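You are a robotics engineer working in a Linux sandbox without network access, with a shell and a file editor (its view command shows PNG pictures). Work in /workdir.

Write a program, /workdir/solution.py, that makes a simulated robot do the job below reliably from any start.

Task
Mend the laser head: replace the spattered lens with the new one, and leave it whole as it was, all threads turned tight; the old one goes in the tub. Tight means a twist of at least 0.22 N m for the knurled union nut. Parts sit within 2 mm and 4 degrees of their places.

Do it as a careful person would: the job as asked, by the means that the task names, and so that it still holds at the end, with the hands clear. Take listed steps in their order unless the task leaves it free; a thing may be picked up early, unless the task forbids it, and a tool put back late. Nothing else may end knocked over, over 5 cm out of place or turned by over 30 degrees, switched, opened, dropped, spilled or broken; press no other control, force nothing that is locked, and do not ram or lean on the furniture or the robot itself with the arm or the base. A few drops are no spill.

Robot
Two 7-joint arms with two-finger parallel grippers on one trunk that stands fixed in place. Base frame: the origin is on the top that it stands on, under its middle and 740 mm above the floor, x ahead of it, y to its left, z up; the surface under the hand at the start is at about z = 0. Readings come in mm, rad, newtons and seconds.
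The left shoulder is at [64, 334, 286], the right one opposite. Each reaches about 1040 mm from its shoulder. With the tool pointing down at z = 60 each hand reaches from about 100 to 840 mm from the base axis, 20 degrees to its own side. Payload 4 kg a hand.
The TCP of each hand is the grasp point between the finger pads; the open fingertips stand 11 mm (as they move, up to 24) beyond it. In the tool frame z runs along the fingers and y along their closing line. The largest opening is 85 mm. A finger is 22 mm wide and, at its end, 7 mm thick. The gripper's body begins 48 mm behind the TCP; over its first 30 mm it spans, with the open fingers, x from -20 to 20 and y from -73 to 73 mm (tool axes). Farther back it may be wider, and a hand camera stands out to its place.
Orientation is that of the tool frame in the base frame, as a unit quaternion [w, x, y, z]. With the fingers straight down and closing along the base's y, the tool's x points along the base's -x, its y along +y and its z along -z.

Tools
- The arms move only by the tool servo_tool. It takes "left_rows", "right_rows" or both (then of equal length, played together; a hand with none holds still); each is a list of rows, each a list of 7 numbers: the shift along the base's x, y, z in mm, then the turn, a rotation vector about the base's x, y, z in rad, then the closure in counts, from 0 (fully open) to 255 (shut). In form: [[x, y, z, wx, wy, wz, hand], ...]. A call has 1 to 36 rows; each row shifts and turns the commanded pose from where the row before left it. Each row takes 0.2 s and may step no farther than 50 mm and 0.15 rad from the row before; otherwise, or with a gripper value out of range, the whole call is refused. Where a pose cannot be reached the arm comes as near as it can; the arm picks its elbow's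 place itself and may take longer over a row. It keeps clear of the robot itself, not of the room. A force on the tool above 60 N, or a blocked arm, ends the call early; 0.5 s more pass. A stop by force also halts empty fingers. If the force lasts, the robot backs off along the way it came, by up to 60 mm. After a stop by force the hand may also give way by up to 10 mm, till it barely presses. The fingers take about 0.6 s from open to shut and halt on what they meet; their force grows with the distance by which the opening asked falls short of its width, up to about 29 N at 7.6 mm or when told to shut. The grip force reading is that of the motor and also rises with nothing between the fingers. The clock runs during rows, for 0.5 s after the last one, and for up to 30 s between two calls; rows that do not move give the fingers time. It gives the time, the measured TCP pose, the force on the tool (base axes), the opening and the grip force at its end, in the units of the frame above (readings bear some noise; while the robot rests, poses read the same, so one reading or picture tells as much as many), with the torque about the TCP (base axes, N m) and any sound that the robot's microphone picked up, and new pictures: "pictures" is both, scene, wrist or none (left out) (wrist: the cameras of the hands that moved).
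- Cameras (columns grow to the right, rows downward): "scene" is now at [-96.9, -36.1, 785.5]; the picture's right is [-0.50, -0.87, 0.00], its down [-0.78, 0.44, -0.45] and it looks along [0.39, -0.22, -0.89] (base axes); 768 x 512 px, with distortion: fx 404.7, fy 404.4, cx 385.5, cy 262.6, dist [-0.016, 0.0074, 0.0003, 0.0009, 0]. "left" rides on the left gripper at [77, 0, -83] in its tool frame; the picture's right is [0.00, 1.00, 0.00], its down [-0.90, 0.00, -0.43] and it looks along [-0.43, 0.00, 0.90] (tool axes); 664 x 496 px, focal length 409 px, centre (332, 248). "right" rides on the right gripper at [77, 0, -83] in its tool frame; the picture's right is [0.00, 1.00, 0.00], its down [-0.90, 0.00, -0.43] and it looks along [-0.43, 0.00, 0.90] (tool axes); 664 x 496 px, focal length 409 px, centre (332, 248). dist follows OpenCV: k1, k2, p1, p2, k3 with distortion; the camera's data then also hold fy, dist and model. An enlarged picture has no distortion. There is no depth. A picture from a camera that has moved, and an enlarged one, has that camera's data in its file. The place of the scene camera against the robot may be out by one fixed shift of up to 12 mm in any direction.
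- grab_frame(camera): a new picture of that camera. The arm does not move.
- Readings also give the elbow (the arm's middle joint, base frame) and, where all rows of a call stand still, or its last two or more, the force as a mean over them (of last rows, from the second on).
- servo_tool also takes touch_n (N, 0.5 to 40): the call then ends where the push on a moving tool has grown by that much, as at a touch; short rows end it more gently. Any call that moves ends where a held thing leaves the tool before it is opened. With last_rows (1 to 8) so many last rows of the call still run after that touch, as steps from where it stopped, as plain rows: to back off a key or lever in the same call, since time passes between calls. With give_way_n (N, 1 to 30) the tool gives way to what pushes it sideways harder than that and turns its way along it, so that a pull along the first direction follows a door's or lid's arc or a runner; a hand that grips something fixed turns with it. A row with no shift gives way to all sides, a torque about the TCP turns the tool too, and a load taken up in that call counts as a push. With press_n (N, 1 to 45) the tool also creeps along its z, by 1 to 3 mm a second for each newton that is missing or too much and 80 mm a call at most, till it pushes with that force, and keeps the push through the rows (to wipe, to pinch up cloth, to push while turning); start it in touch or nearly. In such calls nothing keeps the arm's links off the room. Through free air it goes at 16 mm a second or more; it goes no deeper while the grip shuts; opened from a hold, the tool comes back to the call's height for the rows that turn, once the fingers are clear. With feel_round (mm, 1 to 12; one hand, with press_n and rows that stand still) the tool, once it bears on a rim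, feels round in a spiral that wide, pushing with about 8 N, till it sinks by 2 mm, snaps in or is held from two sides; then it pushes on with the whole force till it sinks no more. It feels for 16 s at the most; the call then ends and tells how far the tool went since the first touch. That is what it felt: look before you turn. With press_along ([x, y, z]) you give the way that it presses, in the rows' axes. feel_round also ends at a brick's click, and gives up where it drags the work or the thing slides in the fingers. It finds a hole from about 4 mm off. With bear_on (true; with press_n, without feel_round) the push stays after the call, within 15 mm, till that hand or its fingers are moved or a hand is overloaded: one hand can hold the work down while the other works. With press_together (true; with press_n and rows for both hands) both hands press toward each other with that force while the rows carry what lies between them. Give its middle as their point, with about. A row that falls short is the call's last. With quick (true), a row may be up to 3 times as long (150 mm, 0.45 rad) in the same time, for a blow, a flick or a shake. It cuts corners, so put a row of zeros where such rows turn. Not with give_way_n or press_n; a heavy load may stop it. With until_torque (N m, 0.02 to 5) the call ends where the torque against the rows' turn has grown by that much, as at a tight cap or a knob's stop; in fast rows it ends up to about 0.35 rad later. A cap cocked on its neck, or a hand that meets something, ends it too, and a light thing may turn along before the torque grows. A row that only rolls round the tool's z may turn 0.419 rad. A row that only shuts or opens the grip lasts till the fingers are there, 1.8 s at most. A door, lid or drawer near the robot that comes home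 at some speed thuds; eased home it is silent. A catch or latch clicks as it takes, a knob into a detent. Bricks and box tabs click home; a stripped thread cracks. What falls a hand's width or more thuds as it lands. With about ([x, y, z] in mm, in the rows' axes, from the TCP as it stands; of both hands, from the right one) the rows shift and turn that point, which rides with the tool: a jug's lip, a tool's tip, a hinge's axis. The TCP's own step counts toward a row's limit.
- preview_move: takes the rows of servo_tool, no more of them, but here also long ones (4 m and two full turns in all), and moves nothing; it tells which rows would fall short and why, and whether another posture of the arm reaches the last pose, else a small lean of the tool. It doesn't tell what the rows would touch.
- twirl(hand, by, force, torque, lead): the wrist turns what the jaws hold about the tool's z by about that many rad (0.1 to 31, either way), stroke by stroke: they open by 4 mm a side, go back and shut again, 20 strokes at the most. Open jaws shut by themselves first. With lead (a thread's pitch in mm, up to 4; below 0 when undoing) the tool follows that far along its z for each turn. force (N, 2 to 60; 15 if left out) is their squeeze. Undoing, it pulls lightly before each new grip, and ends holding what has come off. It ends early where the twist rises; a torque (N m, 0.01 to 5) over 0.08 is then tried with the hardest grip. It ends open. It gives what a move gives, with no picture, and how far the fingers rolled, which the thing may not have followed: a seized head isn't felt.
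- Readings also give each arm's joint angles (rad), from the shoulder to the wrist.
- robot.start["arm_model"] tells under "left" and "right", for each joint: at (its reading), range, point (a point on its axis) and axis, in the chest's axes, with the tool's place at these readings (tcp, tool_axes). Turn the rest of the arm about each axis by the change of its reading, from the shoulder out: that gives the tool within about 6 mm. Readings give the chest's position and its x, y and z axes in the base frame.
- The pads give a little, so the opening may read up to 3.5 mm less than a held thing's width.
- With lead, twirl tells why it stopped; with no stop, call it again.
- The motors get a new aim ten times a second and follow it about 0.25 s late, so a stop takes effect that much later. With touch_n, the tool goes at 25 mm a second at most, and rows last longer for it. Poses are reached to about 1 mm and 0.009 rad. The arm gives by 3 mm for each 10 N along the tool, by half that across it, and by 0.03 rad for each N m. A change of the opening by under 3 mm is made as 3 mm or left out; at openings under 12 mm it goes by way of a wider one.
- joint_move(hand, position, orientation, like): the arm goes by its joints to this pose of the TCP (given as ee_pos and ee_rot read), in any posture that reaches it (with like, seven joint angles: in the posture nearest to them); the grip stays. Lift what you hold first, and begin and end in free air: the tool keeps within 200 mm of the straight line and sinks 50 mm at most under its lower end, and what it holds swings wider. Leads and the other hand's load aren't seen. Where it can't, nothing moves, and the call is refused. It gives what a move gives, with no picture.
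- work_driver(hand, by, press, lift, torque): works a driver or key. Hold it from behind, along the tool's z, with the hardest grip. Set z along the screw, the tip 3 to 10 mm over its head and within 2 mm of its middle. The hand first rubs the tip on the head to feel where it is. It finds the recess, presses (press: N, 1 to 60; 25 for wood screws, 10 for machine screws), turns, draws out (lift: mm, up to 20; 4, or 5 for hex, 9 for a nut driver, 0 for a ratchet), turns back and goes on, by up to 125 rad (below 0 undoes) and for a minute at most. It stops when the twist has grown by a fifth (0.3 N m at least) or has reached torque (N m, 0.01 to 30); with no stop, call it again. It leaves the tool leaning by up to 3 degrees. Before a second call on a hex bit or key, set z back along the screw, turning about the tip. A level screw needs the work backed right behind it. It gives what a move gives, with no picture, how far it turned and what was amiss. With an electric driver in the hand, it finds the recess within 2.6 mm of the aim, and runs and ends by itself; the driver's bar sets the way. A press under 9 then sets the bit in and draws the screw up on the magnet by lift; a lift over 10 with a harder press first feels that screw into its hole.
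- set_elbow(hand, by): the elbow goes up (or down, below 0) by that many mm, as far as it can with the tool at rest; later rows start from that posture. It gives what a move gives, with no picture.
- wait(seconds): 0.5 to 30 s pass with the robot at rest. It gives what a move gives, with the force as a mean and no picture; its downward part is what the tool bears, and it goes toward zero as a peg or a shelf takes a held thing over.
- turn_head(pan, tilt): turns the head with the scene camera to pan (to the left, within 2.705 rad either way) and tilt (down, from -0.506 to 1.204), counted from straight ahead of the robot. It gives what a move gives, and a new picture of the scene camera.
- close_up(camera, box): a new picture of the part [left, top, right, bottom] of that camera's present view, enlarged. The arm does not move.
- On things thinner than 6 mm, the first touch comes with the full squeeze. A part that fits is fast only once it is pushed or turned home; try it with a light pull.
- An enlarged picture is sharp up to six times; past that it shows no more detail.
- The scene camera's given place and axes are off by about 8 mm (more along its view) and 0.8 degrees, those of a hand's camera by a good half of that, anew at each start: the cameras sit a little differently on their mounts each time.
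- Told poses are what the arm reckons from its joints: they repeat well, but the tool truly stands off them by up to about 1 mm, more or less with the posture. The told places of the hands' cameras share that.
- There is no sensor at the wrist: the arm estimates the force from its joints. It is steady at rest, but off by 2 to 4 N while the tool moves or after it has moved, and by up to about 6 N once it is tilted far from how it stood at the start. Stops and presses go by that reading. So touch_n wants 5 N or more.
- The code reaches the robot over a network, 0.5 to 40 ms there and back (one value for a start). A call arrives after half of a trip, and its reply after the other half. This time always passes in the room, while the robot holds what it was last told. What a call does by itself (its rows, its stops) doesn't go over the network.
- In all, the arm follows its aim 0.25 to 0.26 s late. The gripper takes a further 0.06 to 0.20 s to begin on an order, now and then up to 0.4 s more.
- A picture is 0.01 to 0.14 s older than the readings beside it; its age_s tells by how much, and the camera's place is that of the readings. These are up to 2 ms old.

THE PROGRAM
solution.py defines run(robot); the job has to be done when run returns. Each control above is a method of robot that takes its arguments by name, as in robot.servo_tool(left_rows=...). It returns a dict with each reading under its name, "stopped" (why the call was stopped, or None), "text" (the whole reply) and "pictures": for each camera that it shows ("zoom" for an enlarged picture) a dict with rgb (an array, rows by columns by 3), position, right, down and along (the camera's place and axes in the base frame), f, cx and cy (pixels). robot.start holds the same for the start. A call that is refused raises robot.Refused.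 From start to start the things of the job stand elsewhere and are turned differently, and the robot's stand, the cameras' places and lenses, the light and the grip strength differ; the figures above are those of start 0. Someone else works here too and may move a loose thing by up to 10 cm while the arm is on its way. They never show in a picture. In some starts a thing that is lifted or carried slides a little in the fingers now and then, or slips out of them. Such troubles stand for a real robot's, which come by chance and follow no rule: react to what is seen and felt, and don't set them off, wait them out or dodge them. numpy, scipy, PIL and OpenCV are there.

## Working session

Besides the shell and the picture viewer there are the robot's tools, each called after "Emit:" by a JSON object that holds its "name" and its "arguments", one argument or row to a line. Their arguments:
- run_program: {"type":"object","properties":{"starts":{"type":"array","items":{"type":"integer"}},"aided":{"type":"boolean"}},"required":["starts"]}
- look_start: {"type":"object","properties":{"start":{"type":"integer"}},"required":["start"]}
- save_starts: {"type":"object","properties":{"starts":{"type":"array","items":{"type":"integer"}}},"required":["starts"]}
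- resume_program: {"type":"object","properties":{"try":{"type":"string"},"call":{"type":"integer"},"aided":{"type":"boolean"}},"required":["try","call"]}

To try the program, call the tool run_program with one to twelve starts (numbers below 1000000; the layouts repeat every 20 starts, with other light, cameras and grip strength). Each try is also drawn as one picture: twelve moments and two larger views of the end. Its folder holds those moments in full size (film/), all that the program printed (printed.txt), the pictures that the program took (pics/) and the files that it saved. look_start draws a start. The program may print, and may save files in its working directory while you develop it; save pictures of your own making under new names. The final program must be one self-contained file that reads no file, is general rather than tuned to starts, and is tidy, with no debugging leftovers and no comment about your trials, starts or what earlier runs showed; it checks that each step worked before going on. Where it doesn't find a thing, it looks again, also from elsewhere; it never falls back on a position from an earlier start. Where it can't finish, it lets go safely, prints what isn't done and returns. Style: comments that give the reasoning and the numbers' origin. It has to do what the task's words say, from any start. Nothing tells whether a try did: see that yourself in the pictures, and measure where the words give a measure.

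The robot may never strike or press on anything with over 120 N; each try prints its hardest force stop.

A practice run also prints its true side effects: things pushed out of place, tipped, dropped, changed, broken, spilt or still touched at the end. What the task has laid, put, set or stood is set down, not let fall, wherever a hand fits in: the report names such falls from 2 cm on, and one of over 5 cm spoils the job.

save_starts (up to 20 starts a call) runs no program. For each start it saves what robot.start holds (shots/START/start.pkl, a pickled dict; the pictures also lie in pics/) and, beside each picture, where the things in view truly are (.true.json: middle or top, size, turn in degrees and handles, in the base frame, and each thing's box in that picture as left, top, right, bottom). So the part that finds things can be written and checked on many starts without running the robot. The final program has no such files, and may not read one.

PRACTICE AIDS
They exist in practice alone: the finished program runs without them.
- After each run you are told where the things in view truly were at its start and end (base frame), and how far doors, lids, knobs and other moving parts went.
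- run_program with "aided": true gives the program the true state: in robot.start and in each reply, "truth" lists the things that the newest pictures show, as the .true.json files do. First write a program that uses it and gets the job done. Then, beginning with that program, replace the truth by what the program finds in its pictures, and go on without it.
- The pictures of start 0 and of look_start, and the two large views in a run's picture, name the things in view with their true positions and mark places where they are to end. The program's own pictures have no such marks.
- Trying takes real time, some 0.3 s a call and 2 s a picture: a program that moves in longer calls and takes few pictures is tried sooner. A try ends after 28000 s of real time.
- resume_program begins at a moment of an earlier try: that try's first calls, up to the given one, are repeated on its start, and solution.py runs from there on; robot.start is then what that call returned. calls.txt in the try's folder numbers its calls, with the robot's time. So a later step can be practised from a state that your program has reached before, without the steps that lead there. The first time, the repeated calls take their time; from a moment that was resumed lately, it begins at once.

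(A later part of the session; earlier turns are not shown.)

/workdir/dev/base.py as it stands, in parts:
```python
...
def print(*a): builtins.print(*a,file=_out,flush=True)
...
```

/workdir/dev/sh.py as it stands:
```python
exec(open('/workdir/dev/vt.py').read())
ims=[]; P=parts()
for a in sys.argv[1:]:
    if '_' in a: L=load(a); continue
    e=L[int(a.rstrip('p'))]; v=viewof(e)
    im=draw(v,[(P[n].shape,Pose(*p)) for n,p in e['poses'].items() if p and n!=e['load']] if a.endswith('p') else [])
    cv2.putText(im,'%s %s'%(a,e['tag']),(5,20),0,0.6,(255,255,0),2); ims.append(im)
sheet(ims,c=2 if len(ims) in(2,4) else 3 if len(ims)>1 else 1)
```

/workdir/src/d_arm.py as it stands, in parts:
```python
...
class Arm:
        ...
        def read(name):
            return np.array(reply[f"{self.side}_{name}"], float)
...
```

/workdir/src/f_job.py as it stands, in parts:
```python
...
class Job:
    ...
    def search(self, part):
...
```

```bash
cd /workdir; grep -vE "judge|pic |in hand|   q" runs/023_start0/out.txt | cut -c1-190 | head -230
```

```text
  44.2 #30 calib left [-6.9  -5.9   7.42] [-12.67  -0.31   1.88] [ 275.1  -100.03    0.  ] 0.22 0.85
  44.2 #30 leaflet 175 252 -2.0
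  44.2 #30 FIRST new lens c [458.96 -83.42   6.66] tilt 0.99 sure 0.84 ERR [ 1.   0.6 -1.3] true tilt 0
  88.6 #57 calib right [-1.8  -1.28 -4.87] [-0.01  5.93  3.24] [274.46 -99.72   0.  ] 0.26 0.88
  88.6 #57 STEP load None ['spattered lens', 'nozzle', 'union nut'] []
  97.5 #61 best left 15.78 [270.74 -92.49 126.23] 0.11 [ 0.28 -0.49 -0.83] 30
 107.5 #65 close [270.6 -92.6 125.8] 53.6 [0.8 1.2 2.5] [ 0.09  0.11 -0.22]
 128.8 #73    stopped: stopped in row 9 (left hand): the force on the tool changed by as much as was asked; the commanded pose now lies on the row's line, as far a
 128.8 #73 tip [ 275.5 -100.6  143.8] [-1.3  1.5  1.1]
 132.7 #78 close [274.8 -99.7 144.1] 54.1 [-1.8  0.9  1.2] [-0.21 -0.12 -0.15]
 151.2 #84 close [275.  -99.9 144.3] 54.1 [-1.  -1.2  1. ] [-0.29  0.1  -0.14]
 169.6 #90 close [ 275.1 -100.1  144.6] 53.6 [ 1.1 -1.8 -0.4] [-0.12  0.2  -0.29]
 188.2 #96 close [274.4 -99.8 144.1] 52.9 [-0.9  0.4  2.2] [-0.17  0.09 -0.08]
 206.5 #102 close [275.  -99.9 145.2] 53.6 [-1.  -1.1  2.3] [ 0.02  0.08 -0.02]
 225.1 #108 close [ 275.1 -100.1  144.2] 54.1 [ 0.1 -1.9  2.3] [ 0.18  0.08 -0.11]
 243.6 #114 close [275.  -99.8 144.5] 54.1 [ 0.3 -0.2  0.5] [-0.01  0.07 -0.09]
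 244.5 #115 pull 4.2 [ 0.7 -0.2 -0.6] 54.1
 247.8 #119 GRIP union nut c [274.68 -99.04 145.03] tilt 1.34 sure 0.95 ERR [-0.3 -0.   0. ] true tilt 0
 250.4 #120 STEP load union nut ['spattered lens', 'nozzle'] []
 250.4 #121 GRIP union nut c [275.28 -99.09 229.46] tilt 0.39 sure 0.81 ERR [ 0.3 -0.1 -0.5] true tilt 0
 250.4 #122 best left -13.16 [136.04 -94.24  42.44] -0.17 [-0.  0. -1.] 55
 258.3 #126 MOVED knurled union nut [145. -95. 238.] [ 143. -114.  249.] 56 hand [145.9 -94.8 262.2]
 259.4 #127 MOVED knurled union nut [ 143. -114.  249.] [ 116. -246.   21.] 177 hand [146.3 -94.4 263. ]
 259.4 #127     heard: thud
 262.6 #128 FORCED drop ('union nut', 1, (0.5, 1), (0.7, 1.1)) at [145.91 -94.67 262.82] tilt 0.98
 264.3 #129 SLIP the union nut slipped out of the fingers [146.   -94.15 220.36]
 264.3 #129 STEP load None ['spattered lens', 'nozzle'] ['union nut']
 266.1 #131 best left 2.8 [146.   -94.19 300.  ] 0.8 [ 0.  0. -1.] 1
 269.0 #133 ROUGH union nut c [ 117.55 -243.14   22.95] tilt 4.72 sure 0.59 ERR [1.5 1.9 5. ] true tilt 180
 277.2 #139    preview: left hand would fall short: row 3, 4, 5 (row 3: the arm would meet the other arm; short by 23.0 mm and 0.017 rad; no clear posture reaches t
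 277.2 #140    preview: left hand would fall short: row 4, 5, 6 (row 4: the arm would meet the other arm; short by 21.0 mm and 0.035 rad; no clear posture reaches t
 283.0 #144    preview: right hand would fall short: row 5, 6, 7, 8 (row 5: the arm would meet the robot's body; short by 6.0 mm and 0.035 rad; another posture of t
 283.0 #145 best right 3.66 [ 117.55 -243.14  300.  ] 0.8 [ 0.  0. -1.] 1
 288.8 #148    preview: right hand would fall short: row 2, 3, 4, 5, 6, 7 (row 2: the arm would meet the robot's body; short by 60.0 mm and 0.367 rad; another postu
 296.2 #152    preview: left hand would fall short: row 8, 9, 10 (row 8: the arm would meet the other arm; short by 22.0 mm and 0.07 rad; no clear posture reaches t
 296.2 #153    preview: left hand would fall short: row 8, 9, 10 (row 8: the arm would meet the other arm; short by 22.0 mm and 0.07 rad; no clear posture reaches t
 296.2 #154    preview: left hand would fall short: row 9, 10, 11 (row 9: the arm would meet the other arm; short by 25.0 mm and 0.14 rad; no clear posture reaches 
 296.2 #155    preview: left hand would fall short: row 9, 10, 11 (row 9: the arm would meet the other arm; short by 25.0 mm and 0.14 rad; no clear posture reaches 
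 297.4 #157 best right 3.66 [ 117.55 -243.14  300.  ] -0.8 [ 0.  0. -1.] 1
 307.9 #163    preview: left hand would fall short: row 8, 9, 10 (row 8: the arm would meet the other arm; short by 22.0 mm and 0.122 rad; no clear posture reaches 
 307.9 #164    preview: left hand would fall short: row 11, 12, 13 (row 11: the arm would meet the other arm; short by 19.0 mm and 0.244 rad; no clear posture reach
 309.2 #166    preview: right hand would fall short: row 5, 6, 7 (row 5: the arm would meet the robot's body; short by 97.0 mm and 0.07 rad; another posture of the 
 309.2 #167 best right 5.16 [ 117.55 -243.14  300.  ] -2.3 [ 0.  0. -1.] 1
 316.8 #170    preview: right hand would fall short: row 2, 3, 4, 5, 6 (row 2: the arm would meet the robot's body; short by 116.0 mm and 0.07 rad; another posture 
 329.2 #174 best left 4.3 [ 117.55 -243.14  300.  ] 2.3 [ 0.  0. -1.] 1
 334.7 #176 INSPECT union nut c [ 115.06 -244.5    15.6 ] tilt 179.65 sure 0.65 ERR [-0.9  0.5 -2.4] true tilt 180
 334.7 #176 STEP load None ['spattered lens', 'nozzle'] []
 342.8 #178 best left 2.07 [ 275.1  -100.03  158.19] 0.07 [ 0.  0. -1.] 18
 346.6 #180 SEE nozzle c [274.89 -99.69 149.34] tilt 0.15 sure 0.8 ERR [-0.1  0.3 -0.7] true tilt 0
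 354.1 #184 STEP load nozzle ['spattered lens'] []
 354.1 #185 GRIP nozzle c [ 275.18 -100.72  170.83] tilt 0.56 sure 0.89 ERR [0.2 0.3 0.8] true tilt 0
 354.1 #186 best left -13.15 [136.1  -92.94  48.98] -0.17 [-0.01  0.01 -1.  ] 55
 360.9 #191 MOVED welding nozzle [ 177. -101.  191.] [170. -59.  14.] 100 hand [176.1 -94.9 194.6]
 360.9 #191     heard: thud
 363.3 #192 FORCED drop ('nozzle', 1, (0.5, 1), (0.7, 1.1)) at [175.83 -95.   194.21] tilt 0.85
 364.8 #193 SLIP the nozzle slipped out of the fingers [175.59 -96.12 145.23]
 367.3 #195 STEP load None ['spattered lens'] ['nozzle']
 368.6 #197 best left 2.8 [175.64 -95.98 300.  ] 0.8 [ 0.  0. -1.] 1
 371.1 #199 ROUGH nozzle c [169.19 -58.35  11.28] tilt 99.5 sure 0.67 ERR [-0.8  0.7 -2.7] true tilt 100
 372.6 #201 best left 2.8 [169.19 -58.35 130.  ] 0.8 [ 0.  0. -1.] 1
 375.9 #205 best left 2.8 [169.19 -58.35 130.  ] -0.8 [ 0.  0. -1.] 1
 379.4 #207 INSPECT nozzle c [169.91 -59.17  13.48] tilt 99.78 sure 0.71 ERR [-0.1 -0.2 -0.5] true tilt 100
 379.4 #207 STEP load None ['spattered lens'] []
 383.5 #209 best left 20.07 [ 275.1  -100.03  127.66] 0.07 [ 0.  0. -1.] 108
 386.2 #211 SEE spattered lens c [ 275.35 -100.31  106.86] tilt 0.11 sure 0.92 ERR [ 0.4 -0.3 -0.1] true tilt 0
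 392.1 #215 STEP load spattered lens [] []
 392.1 #216 best left 2.8 [ 275. -280.  170.] 0.8 [ 0.  0. -1.] 1
 394.4 #218 tub (array([ 275., -285.]), np.float64(1.5707963267948966))
 394.4 #219 GRIP spattered lens c [ 275.49 -280.47  149.37] tilt 0.6 sure 0.94 ERR [ 0.5 -0.5  0.4] true tilt 0
 394.4 #220 best left 7.39 [ 274.52 -284.65   32.63] 0.72 [ 0.01 -0.01 -1.  ] 14
 399.2 #225 GRIP spattered lens c [ 275.03 -284.76   22.87] tilt 0.74 sure 0.84 ERR [ 0.   0.2 -0.1] true tilt 1
 402.7 #227    stopped: stopped in row 10 (left hand): the force on the tool changed by as much as was asked; the commanded pose now lies on the row's line, as far 
 402.7 #227 set down spattered lens [ 275. -285.    4.] [-0. -0.  1.] 0.38
 404.7 #230 SEE spattered lens c [ 274.89 -284.78   11.21] tilt 0.47 sure 0.71 ERR [-0.1  0.2 -0.8] true tilt 0
 404.7 #230 STEP load None [] []
 405.8 #232 best left 2.34 [458.92 -83.79  27.81] -0.08 [ 0.    0.02 -1.  ] 18
 410.6 #236 SEE new lens c [458.33 -84.23   7.73] tilt 0.01 sure 0.91 ERR [ 0.3 -0.2 -0.3] true tilt 0
 416.2 #240 STEP load new lens [] []
 416.2 #241 GRIP new lens c [458.23 -84.19  27.6 ] tilt 0.23 sure 0.92 ERR [ 0.2 -0.2 -0.4] true tilt 0
 420.2 #245 GRIP new lens c [274.8  -99.83 131.56] tilt 0.62 sure 0.93 ERR [-0.2  0.2 -0.4] true tilt 0
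 421.6 #247 GRIP new lens c [ 275.34 -100.32  115.75] tilt 0.46 sure 0.94 ERR [ 0.3 -0.3 -0.2] true tilt 0
 424.8 #249    stopped: stopped in row 8 (left hand): the force on the tool changed by as much as was asked; the commanded pose now lies on the row's line, as far a
 424.8 #249 on head new lens 0.25 [ 0.4 -1.3  1.2]
 426.9 #252 SEE new lens c [ 274.96 -100.15  106.92] tilt 0.32 sure 0.9 ERR [-0.  -0.2 -0.1] true tilt 0
 426.9 #253 head [275.01 -99.85   0.  ] 0.91
 426.9 #253 STEP load None ['new lens'] []
 428.9 #255 best left 2.98 [170.64 -64.03  33.52] -0.11 [ 0. -0. -1.] 5
 432.4 #259 SEE nozzle c [170.31 -58.58  13.59] tilt 99.66 sure 0.69 ERR [ 0.3  0.4 -0.4] true tilt 100
 439.1 #263 STEP load nozzle ['new lens'] []
 439.1 #264 GRIP nozzle c [170.95 -59.    33.2 ] tilt 100.09 sure 0.66 ERR [-0.  -0.  -0.8] true tilt 100
 439.1 #265 GRIP nozzle c [170.94 -59.03  33.25] tilt 100.16 sure 0.64 ERR [-0.1 -0.   0.3] true tilt 100
 439.1 #266 best left 44.15 [414.47 -24.42  33.79] -0.25 [-0.  0. -1.] 56
 449.6 #271 GRIP nozzle c [411.18 -20.14  25.12] tilt 99.75 sure 0.66 ERR [-0.8 -0.1  0.1] true tilt 99
 452.9 #273    stopped: stopped in row 9 (left hand): the force on the tool changed by as much as was asked; the commanded pose now lies on the row's line, as far a
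 452.9 #273 set down nozzle [432.49 -55.97  20.68] [-0.49  0.86 -0.17] 0.25
 455.3 #276 SEE nozzle c [416.6  -17.15  13.51] tilt 99.71 sure 0.69 ERR [-0.4  0.8 -0.5] true tilt 100
 455.3 #276 STEP load None ['new lens'] []
 456.6 #278    preview: left hand would fall short: row 5, 6, 7 (row 5: joint 4 at its end (1 is at the shoulder); short by 56.0 mm and 0.0 rad; another posture of 
 456.6 #279    preview: left hand would fall short: row 5, 6, 7 (row 5: joint 4 at its end (1 is at the shoulder); short by 43.0 mm and 0.0 rad; another posture of 
 456.6 #280    preview: left hand would fall short: row 6, 7, 8 (row 6: joint 4, 7 at its end (1 is at the shoulder); short by 44.0 mm and 0.0 rad; another posture 
 456.6 #281    preview: left hand would fall short: row 7, 8, 9 (row 7: joint 4, 7 at its end (1 is at the shoulder); short by 44.0 mm and 0.0 rad; another posture 
 463.1 #285 best right 18.29 [410.81  -8.31  25.67] -2.19 [ 0.44 -0.68 -0.59] 1
 469.6 #289 SEE nozzle c [416.17 -17.83  11.17] tilt 100.36 sure 0.86 ERR [-0.8  0.2 -2.8] true tilt 100
 476.9 #293 STEP load nozzle ['new lens'] []
 476.9 #294 GRIP nozzle c [415.36 -17.4   32.44] tilt 100.9 sure 0.89 ERR [-1.6 -0.4 -1.6] true tilt 100
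 476.9 #295 GRIP nozzle c [415.37 -17.36  32.49] tilt 100.86 sure 0.88 ERR [-1.6 -0.4 -1.5] true tilt 100
 476.9 #296 best right -13.2 [142.3  -82.85  49.24] -0.12 [-0.36 -0.63 -0.69] 44
 488.9 #301 GRIP nozzle c [136.09 -93.91  50.19] tilt 1.28 sure 0.95 ERR [-0.9  0.1  0.2] true tilt 2
 492.2 #303    stopped: stopped in row 9 (right hand): the force on the tool changed by as much as was asked; the commanded pose now lies on the row's line, as far 
 492.2 #303 set down nozzle [136. -94.   0.] [-0.  0.  1.] 0.52
 494.7 #306 SEE nozzle c [134.8  -95.52  41.42] tilt 0.71 sure 0.81 ERR [-2.2 -1.5 -0.6] true tilt 0
 494.7 #306 STEP load None ['new lens'] []
 500.9 #310 best left 2.22 [134.79 -95.62  49.61] -0.04 [ 0.    0.01 -1.  ] 19
 508.9 #314 SEE nozzle c [136.46 -93.58  40.32] tilt 0.43 sure 0.88 ERR [-0.5  0.4 -1.7] true tilt 0
 516.3 #318 STEP load nozzle ['new lens'] []
 516.3 #319 GRIP nozzle c [136.73 -94.68  62.86] tilt 0.07 sure 0.87 ERR [ 0.7 -0.7  0.9] true tilt 0
 520.0 #323 GRIP nozzle c [275.02 -99.65 174.6 ] tilt 0.15 sure 0.89 ERR [ 0.  -0.6  0.6] true tilt 0
 521.6 #325 GRIP nozzle c [274.8  -99.34 160.05] tilt 0.07 sure 0.89 ERR [-0.2 -0.3  0.1] true tilt 0
 524.8 #327    stopped: stopped in row 8 (left hand): the force on the tool changed by as much as was asked; the commanded pose now lies on the row's line, as far a
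 524.8 #327 on head nozzle 0.35 [-0.7 -0.9 -0.7]
 527.2 #330 SEE nozzle c [275.   -99.17 148.77] tilt 0.42 sure 0.78 ERR [ 0.   0.8 -1.2] true tilt 0
 527.2 #331 head [275.35 -99.45   0.  ] 0.79
 527.2 #331 STEP load None ['new lens', 'nozzle'] []
 529.0 #333 best left 15.5 [ 117.8  -233.71   26.27] -0.55 [-0.18 -0.7  -0.69] 2
 533.9 #337 SEE union nut c [ 116.34 -245.07   18.26] tilt 177.52 sure 0.33 ERR [ 0.3 -0.1  0.3] true tilt 180
 533.9 #337 SETBACK the union nut is not where it should be
 536.4 #339 STEP load None ['new lens', 'nozzle'] ['union nut']
 537.3 #341    preview: left hand would fall short: row 5, 6, 7 (row 5: the arm would meet the other arm; short by 17.0 mm and 0.297 rad; no clear posture reaches t
 537.3 #342    preview: left hand would fall short: row 7, 8, 9 (row 7: the arm would meet the other arm; short by 24.0 mm and 0.052 rad; no clear posture reaches t
 545.7 #346    preview: right hand would fall short: row 5, 6, 7, 8 (row 5: the arm would meet the robot's body; short by 8.0 mm and 0.052 rad; another posture of t
 545.7 #347 best right 3.66 [ 115.06 -244.5   300.  ] 0.8 [ 0.  0. -1.] 1
 552.7 #349 ROUGH union nut c [ 115.41 -244.28   24.07] tilt 2.19 sure 0.58 ERR [-0.6  0.7  6.1] true tilt 180
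 552.7 #350    preview: right hand would fall short: row 2, 3, 4, 5, 6, 7 (row 2: the arm would meet the robot's body; short by 68.0 mm and 0.401 rad; another postu
 565.2 #358    preview: left hand would fall short: row 8, 9, 10 (row 8: the arm would meet the other arm; short by 25.0 mm and 0.052 rad; no clear posture reaches 
 565.2 #359    preview: left hand would fall short: row 9, 10, 11 (row 9: the arm would meet the other arm; short by 24.0 mm and 0.052 rad; no clear posture reaches
 566.4 #361    preview: right hand would fall short: row 5, 6, 7, 8 (row 5: the arm would meet the robot's body; short by 13.0 mm and 0.07 rad; another posture of t
 566.4 #362 best right 3.66 [ 115.41 -244.28  300.  ] 0.8 [ 0.  0. -1.] 1
 572.1 #365    preview: right hand would fall short: row 2, 3, 4, 5, 6, 7 (row 2: the arm would meet the robot's body; short by 69.0 mm and 0.419 rad; another postu
 579.7 #369    preview: left hand would fall short: row 8, 9, 10 (row 8: the arm would meet the other arm; short by 15.0 mm and 0.052 rad; no clear posture reaches 
 579.7 #370    preview: left hand would fall short: row 8, 9, 10 (row 8: the arm would meet the other arm; short by 15.0 mm and 0.052 rad; no clear posture reaches 
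 579.7 #371    preview: left hand would fall short: row 9, 10, 11 (row 9: the arm would meet the other arm; short by 17.0 mm and 0.087 rad; no clear posture reaches
 579.7 #372    preview: left hand would fall short: row 9, 10, 11 (row 9: the arm would meet the other arm; short by 17.0 mm and 0.087 rad; no clear posture reaches
 580.9 #374 best right 3.66 [ 115.41 -244.28  300.  ] -0.8 [ 0.  0. -1.] 1
 591.3 #380    preview: left hand would fall short: row 8, 9, 10 (row 8: the arm would meet the other arm; short by 25.0 mm and 0.122 rad; no clear posture reaches 
 591.3 #381    preview: left hand would fall short: row 11, 12, 13 (row 11: the arm would meet the other arm; short by 22.0 mm and 0.279 rad; no clear posture reach
 592.6 #383    preview: right hand would fall short: row 5, 6, 7 (row 5: the arm would meet the robot's body; short by 102.0 mm and 0.07 rad; another posture of the
 592.6 #384 best right 5.16 [ 115.41 -244.28  300.  ] -2.3 [ 0.  0. -1.] 1
 603.8 #387    preview: right hand would fall short: row 2, 3, 4, 5, 6 (row 2: the arm would meet the robot's body; short by 103.0 mm and 0.07 rad; another posture 
 616.0 #391 best left 4.3 [ 115.41 -244.28  300.  ] 2.3 [ 0.  0. -1.] 1
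 621.5 #393 INSPECT union nut c [ 116.79 -244.01   23.3 ] tilt 178.71 sure 0.64 ERR [0.8 1.  5.3] true tilt 180
 621.5 #393 STEP load None ['new lens', 'nozzle'] []
 629.8 #395 best left 15.31 [ 118.44 -233.     33.98] -0.37 [-0.11 -0.71 -0.69] 5
 637.8 #399 SEE union nut c [ 117.72 -241.7    25.84] tilt 178.72 sure 0.37 ERR [1.7 3.3 7.8] true tilt 180
 637.8 #399 SETBACK the union nut is not where it should be
 640.5 #401 STEP load None ['new lens', 'nozzle'] ['union nut']
 641.8 #403    preview: left hand would fall short: row 5, 6, 7 (row 5: the arm would meet the other arm; short by 7.0 mm and 0.122 rad; no clear posture reaches th
 641.8 #404    preview: left hand would fall short: row 6, 7, 8 (row 6: the arm would meet the other arm; short by 10.0 mm and 0.017 rad; no clear posture reaches t
 649.4 #408    preview: right hand would fall short: row 5, 6, 7, 8 (row 5: the arm would meet the robot's body; short by 15.0 mm and 0.087 rad; another posture of 
 649.4 #409 best right 3.66 [ 116.79 -244.01  300.  ] 0.8 [ 0.  0. -1.] 1
 655.2 #411 ROUGH union nut c [ 116.11 -243.88   19.78] tilt 179.21 sure 0.62 ERR [0.1 1.1 1.8] true tilt 180
 655.2 #412    preview: right hand would fall short: row 2, 3, 4, 5, 6, 7 (row 2: the arm would meet the robot's body; short by 62.0 mm and 0.367 rad; another postu
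 670.0 #420    preview: left hand would fall short: row 8, 9, 10 (row 8: the arm would meet the other arm; short by 10.0 mm and 0.017 rad; no clear posture reaches 
 670.0 #421    preview: left hand would fall short: row 9, 10, 11 (row 9: the arm would meet the other arm; short by 10.0 mm and 0.017 rad; no clear posture reaches
 671.3 #423    preview: right hand would fall short: row 5, 6, 7, 8 (row 5: the arm would meet the robot's body; short by 16.0 mm and 0.087 rad; another posture of 
 671.3 #424 best right 3.66 [ 116.11 -243.88  300.  ] 0.8 [ 0.  0. -1.] 1
 677.0 #427    preview: right hand would fall short: row 2, 3, 4, 5, 6, 7 (row 2: the arm would meet the robot's body; short by 61.0 mm and 0.367 rad; another postu
 684.3 #431 best left 2.8 [ 116.11 -243.88  300.  ] -0.8 [ 0.  0. -1.] 1
 694.0 #435    preview: left hand would fall short: row 3, 4, 5, 6 (row 3: the arm would meet the other arm; short by 0.0 mm and 0.262 rad; no clear posture reaches
 694.0 #436    preview: left hand would fall short: row 7, 8, 9 (row 7: the arm would meet the other arm; short by 11.0 mm and 0.14 rad; no clear posture reaches th
 701.0 #440    preview: right hand would fall short: row 5, 6, 7 (row 5: the arm would meet the robot's body; short by 107.0 mm and 0.07 rad; another posture of the
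 701.0 #441 best right 5.16 [ 116.11 -243.88  300.  ] -2.3 [ 0.  0. -1.] 1
 708.2 #444    preview: right hand would fall short: row 2, 3, 4, 5, 6 (row 2: the arm would meet the robot's body; short by 104.0 mm and 0.07 rad; another posture 
 720.7 #448 best left 4.3 [ 116.11 -243.88  300.  ] 2.3 [ 0.  0. -1.] 1
 726.0 #450 INSPECT union nut c [ 116.6  -244.89   26.47] tilt 177.13 sure 0.58 ERR [0.6 0.1 8.5] true tilt 180
 726.0 #450 STEP load None ['new lens', 'nozzle'] []
 733.7 #452 best left 14.89 [ 120.44 -235.02   37.68] -0.68 [-0.25 -0.64 -0.73] 4
 741.5 #456 SEE union nut c [ 119.25 -239.28   36.83] tilt 177.14 sure 0.0 ERR [ 3.3  5.7 18.8] true tilt 180
 741.5 #456 SETBACK the union nut is not where it should be
 744.2 #458 STEP load None ['new lens', 'nozzle'] ['union nut']
 745.1 #460    preview: left hand would fall short: row 5, 6, 7 (row 5: the arm would meet the other arm; short by 9.0 mm and 0.175 rad; no clear posture reaches th
 745.1 #461    preview: left hand would fall short: row 7, 8, 9 (row 7: the arm would meet the robot's body; short by 12.0 mm and 0.017 rad; no clear posture reache
 752.7 #465    preview: right hand would fall short: row 5, 6, 7, 8 (row 5: the arm would meet the robot's body; short by 16.0 mm and 0.087 rad; another posture of 
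 752.7 #466 best right 3.66 [ 116.6  -244.89  300.  ] 0.8 [ 0.  0. -1.] 1
 758.5 #468 ROUGH union nut c [ 115.31 -243.39   21.98] tilt 178.93 sure 0.65 ERR [-0.7  1.6  4. ] true tilt 180
 758.5 #469    preview: right hand would fall short: row 2, 3, 4, 5, 6, 7 (row 2: the arm would meet the robot's body; short by 62.0 mm and 0.367 rad; another postu
 772.2 #477    preview: left hand would fall short: row 8, 9, 10 (row 8: the arm would meet the other arm; short by 10.0 mm and 0.017 rad; no clear posture reaches 
 772.2 #478    preview: left hand would fall short: row 9, 10, 11 (row 9: the arm would meet the other arm; short by 10.0 mm and 0.017 rad; no clear posture reaches
 773.4 #480    preview: right hand would fall short: row 5, 6, 7, 8 (row 5: the arm would meet the robot's body; short by 15.0 mm and 0.087 rad; another posture of 
 773.4 #481 best right 3.66 [ 115.31 -243.39  300.  ] 0.8 [ 0.  0. -1.] 1
 779.1 #484    preview: right hand would fall short: row 2, 3, 4, 5, 6, 7 (row 2: the arm would meet the robot's body; short by 62.0 mm and 0.367 rad; another postu
 786.5 #488 best left 2.8 [ 115.31 -243.39  300.  ] -0.8 [ 0.  0. -1.] 1
 796.3 #492    preview: left hand would fall short: row 3, 4, 5, 6 (row 3: the arm would meet the other arm; short by 0.0 mm and 0.279 rad; no clear posture reaches
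 796.3 #493    preview: left hand would fall short: row 7, 8, 9 (row 7: the arm would meet the other arm; short by 11.0 mm and 0.14 rad; no clear posture reaches th
 803.2 #497    preview: right hand would fall short: row 5, 6, 7 (row 5: the arm would meet the robot's body; short by 107.0 mm and 0.052 rad; another posture of th
 803.2 #498 best right 5.16 [ 115.31 -243.39  300.  ] -2.3 [ 0.  0. -1.] 1
 810.4 #501    preview: right hand would fall short: row 2, 3, 4, 5, 6 (row 2: the arm would meet the robot's body; short by 103.0 mm and 0.052 rad; another posture
 822.6 #505 best left 4.3 [ 115.31 -243.39  300.  ] 2.3 [ 0.  0. -1.] 1
 828.1 #507 INSPECT union nut c [ 115.14 -243.39   22.35] tilt 178.4 sure 0.63 ERR [-0.9  1.6  4.4] true tilt 180
 828.1 #507 STEP load None ['new lens', 'nozzle'] []
 835.6 #509 best left 15.05 [ 119.1  -232.83   32.87] -0.75 [-0.26 -0.68 -0.68] 5
 844.3 #513 SEE union nut c [ 118.53 -239.57   30.89] tilt 176.92 sure 0.2 ERR [ 2.5  5.4 12.9] true tilt 180
 844.3 #513 SETBACK the union nut is not where it should be
 847.8 #515 STEP load None ['new lens', 'nozzle'] ['union nut']
 848.7 #517    preview: left hand would fall short: row 5, 6, 7 (row 5: the arm would meet the robot's body; short by 6.0 mm and 0.122 rad; no clear posture reaches
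 848.7 #518    preview: left hand would fall short: row 7, 8, 9 (row 7: the arm would meet the robot's body; short by 10.0 mm and 0.017 rad; no clear posture reache
 856.3 #522    preview: right hand would fall short: row 5, 6, 7, 8 (row 5: the arm would meet the robot's body; short by 15.0 mm and 0.087 rad; another posture of 
 856.3 #523 best right 3.66 [ 115.14 -243.39  300.  ] 0.8 [ 0.  0. -1.] 1
 862.0 #525 ROUGH union nut c [ 115.37 -242.58   25.07] tilt 2.0 sure 0.56 ERR [-0.6  2.4  7.1] true tilt 180
 862.0 #526    preview: right hand would fall short: row 2, 3, 4, 5, 6, 7 (row 2: the arm would meet the robot's body; short by 62.0 mm and 0.367 rad; another postu
 875.9 #534    preview: left hand would fall short: row 8, 9, 10 (row 8: the arm would meet the other arm; short by 8.0 mm and 0.017 rad; no clear posture reaches t
 875.9 #535    preview: left hand would fall short: row 9, 10, 11 (row 9: the arm would meet the other arm; short by 10.0 mm and 0.017 rad; no clear posture reaches
 877.2 #537    preview: right hand would fall short: row 5, 6, 7, 8 (row 5: the arm would meet the robot's body; short by 16.0 mm and 0.087 rad; another posture of 
 877.2 #538 best right 3.66 [ 115.37 -242.58  300.  ] 0.8 [ 0.  0. -1.] 1
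 882.9 #541    preview: right hand would fall short: row 2, 3, 4, 5, 6, 7 (row 2: the arm would meet the robot's body; short by 62.0 mm and 0.367 rad; another postu
 890.2 #545 best left 2.8 [ 115.37 -242.58  300.  ] -0.8 [ 0.  0. -1.] 1
 903.2 #549    preview: left hand would fall short: row 3, 4, 5, 6 (row 3: the arm would meet the other arm; short by 0.0 mm and 0.262 rad; no clear posture reaches
 903.2 #550    preview: left hand would fall short: row 7, 8, 9 (row 7: the arm would meet the other arm; short by 10.0 mm and 0.122 rad; no clear posture reaches t
 910.2 #554    preview: right hand would fall short: row 5, 6, 7 (row 5: the arm would meet the robot's body; short by 107.0 mm and 0.052 rad; another posture of th
 910.2 #555 best right 5.16 [ 115.37 -242.58  300.  ] -2.3 [ 0.  0. -1.] 1
 917.5 #558    preview: right hand would fall short: row 2, 3, 4, 5, 6 (row 2: the arm would meet the robot's body; short by 103.0 mm and 0.052 rad; another posture
 929.8 #562 best left 4.3 [ 115.37 -242.58  300.  ] 2.3 [ 0.  0. -1.] 1
 935.5 #564 INSPECT union nut c [ 115.32 -243.61   22.66] tilt 179.67 sure 0.62 ERR [-0.7  1.4  4.7] true tilt 180
 935.5 #564 STEP load None ['new lens', 'nozzle'] []
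 943.8 #566 best left 14.7 [ 118.51 -232.96   33.34] -0.62 [-0.21 -0.69 -0.69] 2
 952.0 #570 SEE union nut c [ 118.08 -240.19   30.52] tilt 177.53 sure 0.2 ERR [ 2.1  4.8 12.5] true tilt 180
 952.0 #570 SETBACK the union nut is not where it should be
 954.7 #572 STEP load None ['new lens', 'nozzle'] ['union nut']
 955.6 #574    preview: left hand would fall short: row 5, 6, 7 (row 5: the arm would meet the other arm; short by 7.0 mm and 0.122 rad; no clear posture reaches th
 955.6 #575    preview: left hand would fall short: row 7, 8, 9 (row 7: the arm would meet the other arm; short by 10.0 mm and 0.017 rad; no clear posture reaches t
 963.1 #579    preview: right hand would fall short: row 5, 6, 7, 8 (row 5: the arm would meet the robot's body; short by 15.0 mm and 0.087 rad; another posture of 
```

```bash
cd /workdir; grep -vE "judge|pic |in hand|preview|best |STEP" runs/023_start0/out.txt | awk '$1>1200' | cut -c1-170 | head -70; echo; grep -E "preview" runs/023_start0/out.txt | tail -2 | cut -c1-200
```

```text
1247.5 #735 INSPECT union nut c [ 115.   -243.5    21.64] tilt 179.75 sure 0.63 ERR [-1.   1.5  3.6] true tilt 180
1263.9 #741 SEE union nut c [ 117.09 -242.97   22.54] tilt 179.12 sure 0.55 ERR [1.1 2.  4.5] true tilt 180
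1270.2 #746 GRIP union nut c [ 115.89 -246.51   39.02] tilt 165.32 sure 0.64 ERR [-1.1 -1.5  1. ] true tilt 180
1270.2 #747 GRIP union nut c [ 116.06 -245.9    37.64] tilt 171.23 sure 0.72 ERR [-0.9 -0.9 -0.4] true tilt 180
1270.2 #747 SETBACK there is no way to set the union nut down
1276.3 #749 GRIP union nut c [ 116.22 -246.4    53.32] tilt 165.97 sure 0.66 ERR [-0.8 -1.4  0.3] true tilt 180
1276.3 #750 GRIP union nut c [ 116.02 -245.9    53.24] tilt 167.36 sure 0.67 ERR [-1.  -0.9  0.2] true tilt 180
1276.3 #750 SETBACK there is no way to set the union nut down
1281.7 #752 GRIP union nut c [ 116.71 -244.7    69.08] tilt 177.44 sure 0.66 ERR [-0.3  0.3  1.1] true tilt 180
1281.7 #753 GRIP union nut c [ 116.93 -244.5    68.66] tilt 179.31 sure 0.8 ERR [-0.1 -0.5  0.7] true tilt 180
1297.9 #759 GRIP union nut c [412.11 -20.62  38.59] tilt 89.55 sure 0.75 ERR [ 0.1  0.4 -0.4] true tilt 89
1301.4 #761    stopped: stopped in row 10 (left hand): the force on the tool changed by as much as was asked; the commanded pose now lies on the row's line, as far 
1301.4 #761 set down union nut [412.1  -2.5  26.7] [-0.01 -1.    0.  ] -0.22
1303.7 #764 SEE union nut c [419.44 -18.92  27.73] tilt 92.89 sure 0.64 ERR [-0.6  2.1  0.7] true tilt 90
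1324.8 #776 SEE union nut c [418.18 -21.28  30.11] tilt 90.42 sure 0.93 ERR [-1.8 -0.3  3.1] true tilt 90
1331.8 #781 GRIP union nut c [417.93 -20.7   48.86] tilt 91.78 sure 1.0 ERR [-1.1  0.3  1.9] true tilt 90
1331.8 #782 GRIP union nut c [417.92 -20.62  48.74] tilt 91.89 sure 1.0 ERR [-1.1  0.4  1.7] true tilt 90
1340.6 #788 GRIP union nut c [411.82 -19.8   38.7 ] tilt 89.87 sure 0.98 ERR [-1.2  1.2  1.7] true tilt 88
1343.9 #790    stopped: stopped in row 9 (right hand): the force on the tool changed by as much as was asked; the commanded pose now lies on the row's line, as far 
1343.9 #790 set down union nut [411.84  -2.5   26.7 ] [ 0.01 -1.   -0.  ] 2.14
1346.1 #793 SEE union nut c [410.08 -21.32  30.13] tilt 90.55 sure 0.9 ERR [-1.9 -0.3  3.1] true tilt 90
1361.4 #802 SEE union nut c [410.21 -21.27  29.79] tilt 90.34 sure 0.91 ERR [-1.8 -0.3  2.8] true tilt 90
1368.4 #807 GRIP union nut c [409.62 -21.    48.91] tilt 91.66 sure 0.99 ERR [-1.4  1.   1.9] true tilt 90
1368.4 #808 GRIP union nut c [409.65 -20.97  48.85] tilt 91.74 sure 0.99 ERR [-1.3  1.   1.8] true tilt 90
1376.5 #814 GRIP union nut c [412.16 -19.75  38.71] tilt 89.55 sure 0.96 ERR [-1.8  0.2  1.7] true tilt 88
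1379.8 #816    stopped: stopped in row 9 (right hand): the force on the tool changed by as much as was asked; the commanded pose now lies on the row's line, as far 
1379.8 #816 set down union nut [411.94  -2.5   26.7 ] [ 0. -1. -0.] 1.96
1382.0 #818 MOVED knurled union nut [412. -20.  27.] [403. -20.  27.] 90 hand [412.  -29.8  40.8]
1382.0 #819 SEE union nut c [407.45 -21.21  34.19] tilt 91.0 sure 0.35 ERR [ 4.4 -1.2  7.2] true tilt 90
1382.0 #819 SETBACK the union nut is not where it should be
1395.9 #827 ROUGH union nut c [403.69 -20.21  27.84] tilt 91.36 sure 0.96 ERR [ 0.7 -0.2  0.8] true tilt 90
1407.5 #835 INSPECT union nut c [403.63 -21.06  29.68] tilt 90.45 sure 0.89 ERR [ 0.6 -1.1  2.7] true tilt 90
1424.0 #844 SEE union nut c [403.01 -20.65  29.95] tilt 90.45 sure 0.93 ERR [ 0.  -0.7  3. ] true tilt 90
1430.5 #849 GRIP union nut c [402.82 -19.26  48.75] tilt 91.29 sure 0.99 ERR [-0.2  0.7  1.7] true tilt 90
1430.5 #850 GRIP union nut c [402.88 -19.31  48.87] tilt 91.36 sure 0.9 ERR [-0.1  0.7  1.9] true tilt 90
1438.8 #856 GRIP union nut c [412.65 -19.6   38.4 ] tilt 89.93 sure 0.97 ERR [-1.3  0.4  1.4] true tilt 88
1442.0 #858    stopped: stopped in row 9 (right hand): the force on the tool changed by as much as was asked; the commanded pose now lies on the row's line, as far 
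1442.0 #858 set down union nut [411.98  -2.5   26.7 ] [ 0. -1. -0.] 2.14
1444.3 #861 SEE union nut c [420.68 -21.18  29.32] tilt 90.51 sure 0.91 ERR [-1.3 -0.2  2.3] true tilt 90
1459.7 #870 SEE union nut c [420.95 -21.29  29.6 ] tilt 90.46 sure 0.9 ERR [-1.  -0.3  2.6] true tilt 90
1466.8 #875 GRIP union nut c [420.31 -21.1   49.12] tilt 91.88 sure 0.99 ERR [-1.7  0.9  2.1] true tilt 90
1466.8 #876 GRIP union nut c [420.31 -21.17  49.1 ] tilt 91.55 sure 0.99 ERR [-1.7  0.8  2.1] true tilt 90
1475.0 #882 GRIP union nut c [411.68 -20.24  38.6 ] tilt 89.59 sure 0.98 ERR [-1.3  0.8  1.6] true tilt 89
1478.3 #884    stopped: stopped in row 9 (right hand): the force on the tool changed by as much as was asked; the commanded pose now lies on the row's line, as far 
1478.3 #884 set down union nut [411.96  -2.5   26.7 ] [ 0. -1. -0.] 2.22
1480.7 #887 SEE union nut c [412.28 -20.97  29.74] tilt 90.49 sure 0.93 ERR [-1.7  0.   2.7] true tilt 90
1496.0 #896 SEE union nut c [412.58 -20.89  29.53] tilt 90.46 sure 0.93 ERR [-1.4  0.1  2.5] true tilt 90
1503.2 #901 GRIP union nut c [412.18 -20.19  48.98] tilt 91.83 sure 0.98 ERR [-1.8  0.8  2. ] true tilt 90
1503.2 #902 GRIP union nut c [412.18 -20.2   48.95] tilt 91.72 sure 0.99 ERR [-1.8  0.8  2. ] true tilt 90
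1511.0 #908 GRIP union nut c [412.01 -20.05  38.97] tilt 89.72 sure 0.97 ERR [-2.   0.9  2. ] true tilt 88
1514.1 #910    stopped: stopped in row 8 (right hand): the force on the tool changed by as much as was asked; the commanded pose now lies on the row's line, as far 
1514.1 #910 set down union nut [411.96  -2.5   26.7 ] [ 0. -1. -0.] 2.01
1516.5 #913 SEE union nut c [412.6  -21.11  29.26] tilt 90.43 sure 0.93 ERR [-1.4 -0.1  2.3] true tilt 90
1531.8 #922 SEE union nut c [412.68 -20.77  29.17] tilt 90.4 sure 0.95 ERR [-1.3  0.2  2.2] true tilt 90
1538.9 #927 GRIP union nut c [411.69 -20.86  47.93] tilt 91.45 sure 1.0 ERR [-1.3  1.1  1.9] true tilt 90
1538.9 #928 GRIP union nut c [411.7  -20.78  47.9 ] tilt 91.64 sure 1.0 ERR [-1.3  0.2  1.9] true tilt 90
1548.0 #934 GRIP union nut c [ 414.12 -147.98   38.14] tilt 89.78 sure 0.96 ERR [-1.9  1.   2.1] true tilt 88
1551.0 #936    stopped: stopped in row 8 (right hand): the force on the tool changed by as much as was asked; the commanded pose now lies on the row's line, as far 
1551.0 #936 set down union nut [ 422.42 -132.66   26.7 ] [-0.48 -0.88 -0.  ] 1.97
1553.2 #939 SEE union nut c [ 412.87 -148.33   29.49] tilt 90.3 sure 0.93 ERR [-2.1  0.7  2.5] true tilt 90
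1557.8 #945 SEE union nut c [ 414.17 -148.62   29.55] tilt 90.37 sure 0.93 ERR [-0.8  0.4  2.6] true tilt 90
1564.2 #950 GRIP union nut c [ 414.04 -148.07   48.68] tilt 91.42 sure 0.98 ERR [-1.   0.9  1.7] true tilt 90
1564.2 #951 GRIP union nut c [ 414.06 -147.96   48.64] tilt 91.73 sure 0.98 ERR [-0.9  1.   2.6] true tilt 90
1573.0 #957 GRIP union nut c [412.29 -20.53  38.64] tilt 89.84 sure 0.97 ERR [-1.7  0.5  1.6] true tilt 88
1576.1 #959    stopped: stopped in row 8 (right hand): the force on the tool changed by as much as was asked; the commanded pose now lies on the row's line, as far 
1576.1 #959 set down union nut [411.95  -2.5   26.7 ] [ 0. -1.  0.] 2.58
1578.3 #962 SEE union nut c [415.04 -21.4   29.98] tilt 90.48 sure 0.89 ERR [-1.  -0.4  3. ] true tilt 90
1593.0 #971 SEE union nut c [415.29 -21.6   29.97] tilt 90.45 sure 0.91 ERR [-0.7 -0.6  3. ] true tilt 90
1599.4 #976 GRIP union nut c [415.36 -20.73  49.  ] tilt 91.38 sure 0.92 ERR [-1.6  0.3  2. ] true tilt 90
1599.4 #977 GRIP union nut c [415.39 -20.52  48.83] tilt 91.94 sure 0.99 ERR [-1.6  0.5  1.8] true tilt 90

1803.8 #1207    preview: left hand would fall short: row 1, 2, 3 (row 1: the arm would meet the robot's body; short by 78.0 mm and 0.0 rad; another posture of the ar
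1803.8 #1208    preview: left hand would fall short: row 1, 2, 3 (row 1: the arm would meet the robot's body; short by 78.0 mm and 0.0 rad; another posture of the ar
```

```bash
cd /workdir; grep -E "MOVED|FORCED|SLIP|INSPECT|SETBACK|ABOUT" runs/023_start3/out.txt | cut -c1-150 | head -22;  echo; grep -E "MOVED|FORCED|SLIP|INSPECT|SETBACK|ABOUT|set down|   q|stopped" runs/023_start6/out.txt | grep -v "changed by" | cut -c1-200 | head -30
```

```text
 250.0 #120 SLIP the union nut slipped out of the fingers [274.08 101.28 186.84]
 268.0 #132 INSPECT union nut c [275.42 100.1  119.79] tilt 0.66 sure 0.95 ERR [ 0.4  0.1 -0.2] true tilt 0
 316.2 #163 MOVED knurled union nut [179.  96. 238.] [182. 113. 245.] 45 hand [179.3  95.5 262.1]
 317.1 #164 MOVED new lens [198. 261.  14.] [204. 278.  14.] 0 hand [179.1  95.8 261.2]
 317.1 #164 MOVED knurled union nut [182. 113. 245.] [146. 305.  32.] 35 hand [179.1  95.8 261.2]
 318.9 #165 MOVED knurled union nut [146. 305.  32.] [142. 323.  18.] 0 hand [179.1  95.8 261.2]
 318.9 #165 FORCED drop ('union nut', 1, (0.5, 1), (0.7, 1.1)) at [179.53  95.54 261.53] tilt 0.79
 320.4 #166 SLIP the union nut slipped out of the fingers [179.08  96.48 219.71]
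 334.9 #178 INSPECT nozzle c [275.61 101.06 149.29] tilt 0.06 sure 0.72 ERR [ 0.6  1.1 -0.7] true tilt 0
 355.7 #200 INSPECT union nut none
 386.7 #223 INSPECT union nut none
 426.5 #249 INSPECT union nut c [44.56 13.58 35.  ] tilt 89.03 sure 0.24 ERR [ -97.4 -309.4   17. ] true tilt 0
 501.8 #304 INSPECT union nut none
 525.0 #327 INSPECT union nut none
 558.0 #347 INSPECT union nut none
 612.5 #374 INSPECT union nut c [420.8  138.55  41.34] tilt 75.56 sure 0.23 ERR [ 278.8 -184.5   23.3] true tilt 0
 647.6 #397 INSPECT union nut c [400.18 298.21  23.08] tilt 101.88 sure 0.37 ERR [258.2 -24.8   5.1] true tilt 0
 675.7 #417 INSPECT union nut c [398.78 280.8   31.9 ] tilt 91.23 sure 0.25 ERR [256.8 -42.2  13.9] true tilt 0
 734.1 #444 INSPECT union nut c [427.12 130.78  17.79] tilt 88.26 sure 0.23 ERR [ 285.1 -192.2   -0.2] true tilt 0
 776.2 #468 INSPECT union nut none
 832.9 #497 INSPECT union nut c [415.68 164.13  17.17] tilt 95.53 sure 0.21 ERR [ 273.7 -158.9   -0.8] true tilt 0
 921.7 #545 INSPECT union nut c [239.15  74.78  42.47] tilt 75.39 sure 0.06 ERR [  97.2 -248.2   24.5] true tilt 0

 258.7 #126 MOVED knurled union nut [118.  64. 238.] [121.  80. 246.] 47 hand [117.7  63.4 262.2]
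 259.8 #127 MOVED knurled union nut [121.  80. 246.] [182. 254.  24.] 178 hand [117.8  62.9 262.6]
 261.8 #128 FORCED drop ('union nut', 1, (0.5, 1), (0.7, 1.1)) at [118.11  62.91 261.96] tilt 0.82
 263.3 #129 SLIP the union nut slipped out of the fingers [118.06  63.09 220.29]
 295.1 #148 INSPECT union nut c [178.15 258.17  25.81] tilt 172.24 sure 0.75 ERR [0.2 0.2 3.8] true tilt 170
 314.1 #162 MOVED welding nozzle [130.  63. 184.] [129.  70. 188.] 51 hand [129.6  62.8 193.9]
 315.4 #163 MOVED welding nozzle [129.  70. 188.] [135.  29.  14.] 100 hand [129.4  62.3 194.1]
 317.4 #164 FORCED drop ('nozzle', 1, (0.5, 1), (0.7, 1.1)) at [129.23  62.45 194.11] tilt 0.89
 318.7 #165 SLIP the nozzle slipped out of the fingers [129.35  61.73 144.75]
 334.4 #179 INSPECT nozzle c [135.01  28.7   13.04] tilt 100.07 sure 0.82 ERR [ 0.  -0.3 -1. ] true tilt 100
 358.9 #199 set down spattered lens [ 226. -135.    4.] [-0.  0.  1.] 0.26
 420.7 #246    q right [ 1.25  1.01 -0.47  1.37  0.39  1.41 -0.2 ] [178.    5.  511.9] [110.1, 78.9, 49.4] 3 ['right hand out of reach, approached as far as the arm can: row 3 (row 3: the arm would me
 423.9 #247 set down nozzle [109.23 105.39  20.68] [ 0.02 -0.99 -0.17] 0.75
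 426.2 #249    q right [ 1.12  1.12 -0.74  1.36  0.61  1.48 -0.37] [229.    5.9 474.1] [110.4, 79.4, 37.2] 5 ['right hand out of reach, approached as far as the arm can: row 1 (row 1: the arm would me
 426.2 #249 SETBACK the right arm did not get where it should
 427.8 #251    q right [ 1.12  1.12 -0.74  1.36  0.6   1.48 -0.37] [229.    5.9 474.1] [110.7, 80.2, 38.3] 5 ['right hand out of reach, approached as far as the arm can: row 1 (row 1: the arm would me
 455.3 #268 INSPECT nozzle c [110.67  64.92  13.28] tilt 100.66 sure 0.72 ERR [-0.3 -0.1  0.3] true tilt 100
 489.1 #290 set down nozzle [314.35 403.39  20.68] [-0.01 -0.99 -0.17] -0.08
 522.4 #313 set down nozzle [314. 362.   0.] [0. 0. 1.] 0.45
 556.2 #345 SETBACK the union nut lies otherwise than it seemed
 584.7 #367 set down union nut [313.98 344.5   26.7 ] [ 0.  1. -0.] 0.13
 616.2 #390 set down union nut [314. 362.   0.] [-0.  0.  1.] 0.03
 687.9 #433    stopped: stopped in row 13 (left hand): the torque grew by the amount asked; the commanded pose is now the measured one
 759.6 #457    stopped: stopped in row 32 (left hand): the torque grew by the amount asked; the commanded pose is now the measured one
```

```bash
cd /workdir; python3 - <<'E'
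import glob,re
n=0;tot=0
for d in sorted(glob.glob('runs/0*/out.txt')):
    run=d.split('/')[1]
    if int(run[:3])<14: continue
    L=open(d).read().split('\n')
    if any('DONE' in l for l in L): tot+=1
    for i,l in enumerate(L):
        if 'SLIP' in l and not any('FORCED' in x for x in L[max(0,i-4):i]):
            name=re.search(r'SLIP the (.*) slipped',l)[1]
            nxt=[x for x in L[i:] if re.search('(INSPECT|ROUGH|SEE) '+name,x) and 'ERR' in x][:1]
            s=''
            if nxt:
                m=re.search(r'c \[(.*?)\].*ERR \[(.*?)\] true tilt (\S+)',nxt[0])
                import numpy as np
                s=str((np.array(m[1].split(),float)-np.array(m[2].split(),float)).round())+' tilt '+m[3]
            print(run,name,l[l.index('['):],'->',s); n+=1
print(n,tot)
E
```

```text
014_start0 union nut [136.11 -98.38 220.71] -> [ 162. -206.   18.] tilt 0
014_start7 spattered lens [224.57 -66.52 144.64] -> [219. -54.  12.] tilt 0
018_start0 union nut [176.46 -95.39 219.38] -> [188. -96.  18.] tilt 0
018_start0 union nut [193.04 -96.56 220.75] -> [181. -82.  18.] tilt 0
018_start2 union nut [414.23  79.26 112.52] -> [400.  61.  18.] tilt 0
018_start3 nozzle [236.57  57.25 145.15] -> [275.  99. 150.] tilt 0
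018_start3 new lens [245.74 160.66 122.03] -> [233. 189.  18.] tilt 90
018_start3 new lens [ 382.54 -203.25   38.61] -> [ 390. -191.    8.] tilt 0
019_start16 union nut [136.84 -68.6   19.55] -> [135. -68.  18.] tilt 0
019_start16 union nut [135.77 -68.15 112.49] -> [119. -75.  18.] tilt 0
019_start4 nozzle [306.34 206.75 144.79] -> [378. 163.  14.] tilt 100
019_start4 nozzle [302.15 191.25 145.4 ] -> [253. 158.  14.] tilt 100
019_start4 nozzle [344.92 160.29 115.15] -> [256. 163.  14.] tilt 100
019_start4 union nut [133.7   69.39  27.06] -> [125.  65.  18.] tilt 0
019_start6 nozzle [313.6  364.23 113.83] -> [315. 362.  42.] tilt 0
019_start7 nozzle [341.   -51.15 107.52] -> [329. -46.  42.] tilt 0
019_start8 nozzle [291.09 -79.4  142.59] -> [293. -82.  42.] tilt 0
021_start17 union nut [339.05  50.38 220.62] -> [327.  50.  18.] tilt 0
021_start4 new lens [141.81 110.77 248.69] -> [145. 133.   8.] tilt 0
023_start0 union nut [401.53  -1.15 119.17] -> [413.  43.  18.] tilt 0
023_start3 union nut [274.08 101.28 186.84] -> [275. 100. 120.] tilt 0
21 36
```

```bash
cd /workdir; grep -vE "judge|in hand|STEP" runs/023_start0/out.txt | awk '$1>1640' | grep -vE "pic " | cut -c1-330 | grep -B12 -A4 -m1 "did not get"; grep -n -B3 "SEE union" runs/023_start0/out.txt | grep pic | sed -n 1,4p; grep -E "pic |INSPECT nozzle" runs/023_start3/out.txt | tail -4 | cut -c1-150; grep -E "MOVED weld" runs/023_start3/out.txt | tail -2
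```

```text
1715.7 #1060 best left 2.38 [413.94  42.95  44.66] 0.06 [-0.02  0.   -1.  ] 18
1718.8 #1064 SEE union nut c [413.23  42.85  16.78] tilt 0.84 sure 0.87 ERR [ 0.2 -0.1 -1.2] true tilt 0
1725.2 #1069 GRIP union nut c [413.29  42.79  36.62] tilt 0.38 sure 0.88 ERR [ 0.3  0.8 -0.4] true tilt 0
1730.9 #1073 GRIP union nut c [275.57 -99.28 219.6 ] tilt 0.23 sure 0.88 ERR [ 0.6 -0.3 -0.4] true tilt 1
1732.8 #1075 GRIP union nut c [275.78 -99.72 191.5 ] tilt 0.06 sure 0.86 ERR [-0.2  0.3 -0.5] true tilt 1
1742.9 #1078    stopped: stopped in row 4 (left hand): the force on the tool changed by as much as was asked; the commanded pose now lies on the row's line, as far a
1742.9 #1078 on head union nut 0.1 [ 0.1 -2.   1.2]
1745.1 #1081 SEE union nut c [275.4  -99.25 119.66] tilt 1.87 sure 0.89 ERR [ 0.4  0.8 -0.3] true tilt 0
1754.0 #1086    stopped: stopped in row 9 (left hand): the force on the tool changed by as much as was asked; the commanded pose now lies on the row's line, as far a
1754.0 #1086 tip [ 275.8 -100.1  143.6] [-1.  -0.9  1.6]
1758.0 #1091 close [275.6 -98.6 145.6] 53.6 [-0.5 -0.6  1. ] [ 0.16 -0.17 -0.16]
1758.7 #1092    q left [-1.35 -1.11 -1.57  1.61 -1.11  1.55 -1.4 ] [-34.1 -39.1 464.9] [275.6, -98.6, 145.6] 35 ["left hand out of reach, approached as far as the arm can: row 1 (row 1: the arm would meet the robot's body; short by 0.0 mm and 0.07 rad)"]
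1758.7 #1092 SETBACK the left arm did not get where it should
1760.3 #1094    q left [-1.35 -1.11 -1.57  1.61 -1.11  1.55 -1.4 ] [-34.1 -39.1 464.9] [275.6, -98.6, 145.6] 5 ["left hand out of reach, approached as far as the arm can: row 1 (row 1: the arm would meet the robot's body; short by 8.0 mm and 0.0 rad)"]
1761.0 #1096    preview: left hand would fall short: row 1, 2 (row 1: the arm would meet the robot's body; short by 41.0 mm and 0.0 rad; another posture of the arm r
1761.0 #1097    preview: left hand would fall short: row 1, 2, 3 (row 1: the arm would meet the robot's body; short by 66.0 mm and 0.0 rad; another posture of the ar
1761.0 #1098    preview: left hand would fall short: row 1, 2, 3 (row 1: the arm would meet the robot's body; short by 77.0 mm and 0.0 rad; another posture of the ar
378- 532.1 #335 pic 63 look_about
379- 533.9 #337 pic 64 close_view
508- 635.5 #397 pic 70 look_about
509- 637.8 #399 pic 71 close_view
1541.8 #1029 pic 188 search
1545.1 #1033 pic 189 close_view
1550.1 #1037 pic 190 close_view
1550.1 #1037 INSPECT nozzle c [225.15  57.04  17.21] tilt 89.93 sure 0.79 ERR [ 0.1  0.  -1.8] true tilt 89
 974.9 #582 MOVED welding nozzle [193. 102. 190.] [225.  57.  19.] 89 hand [196.   97.2 194.9]
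```

```bash
cd /workdir; python3 dev/sh.py 023_start0 63 64p 023_start3 188 189
```

```text
(no output)
```

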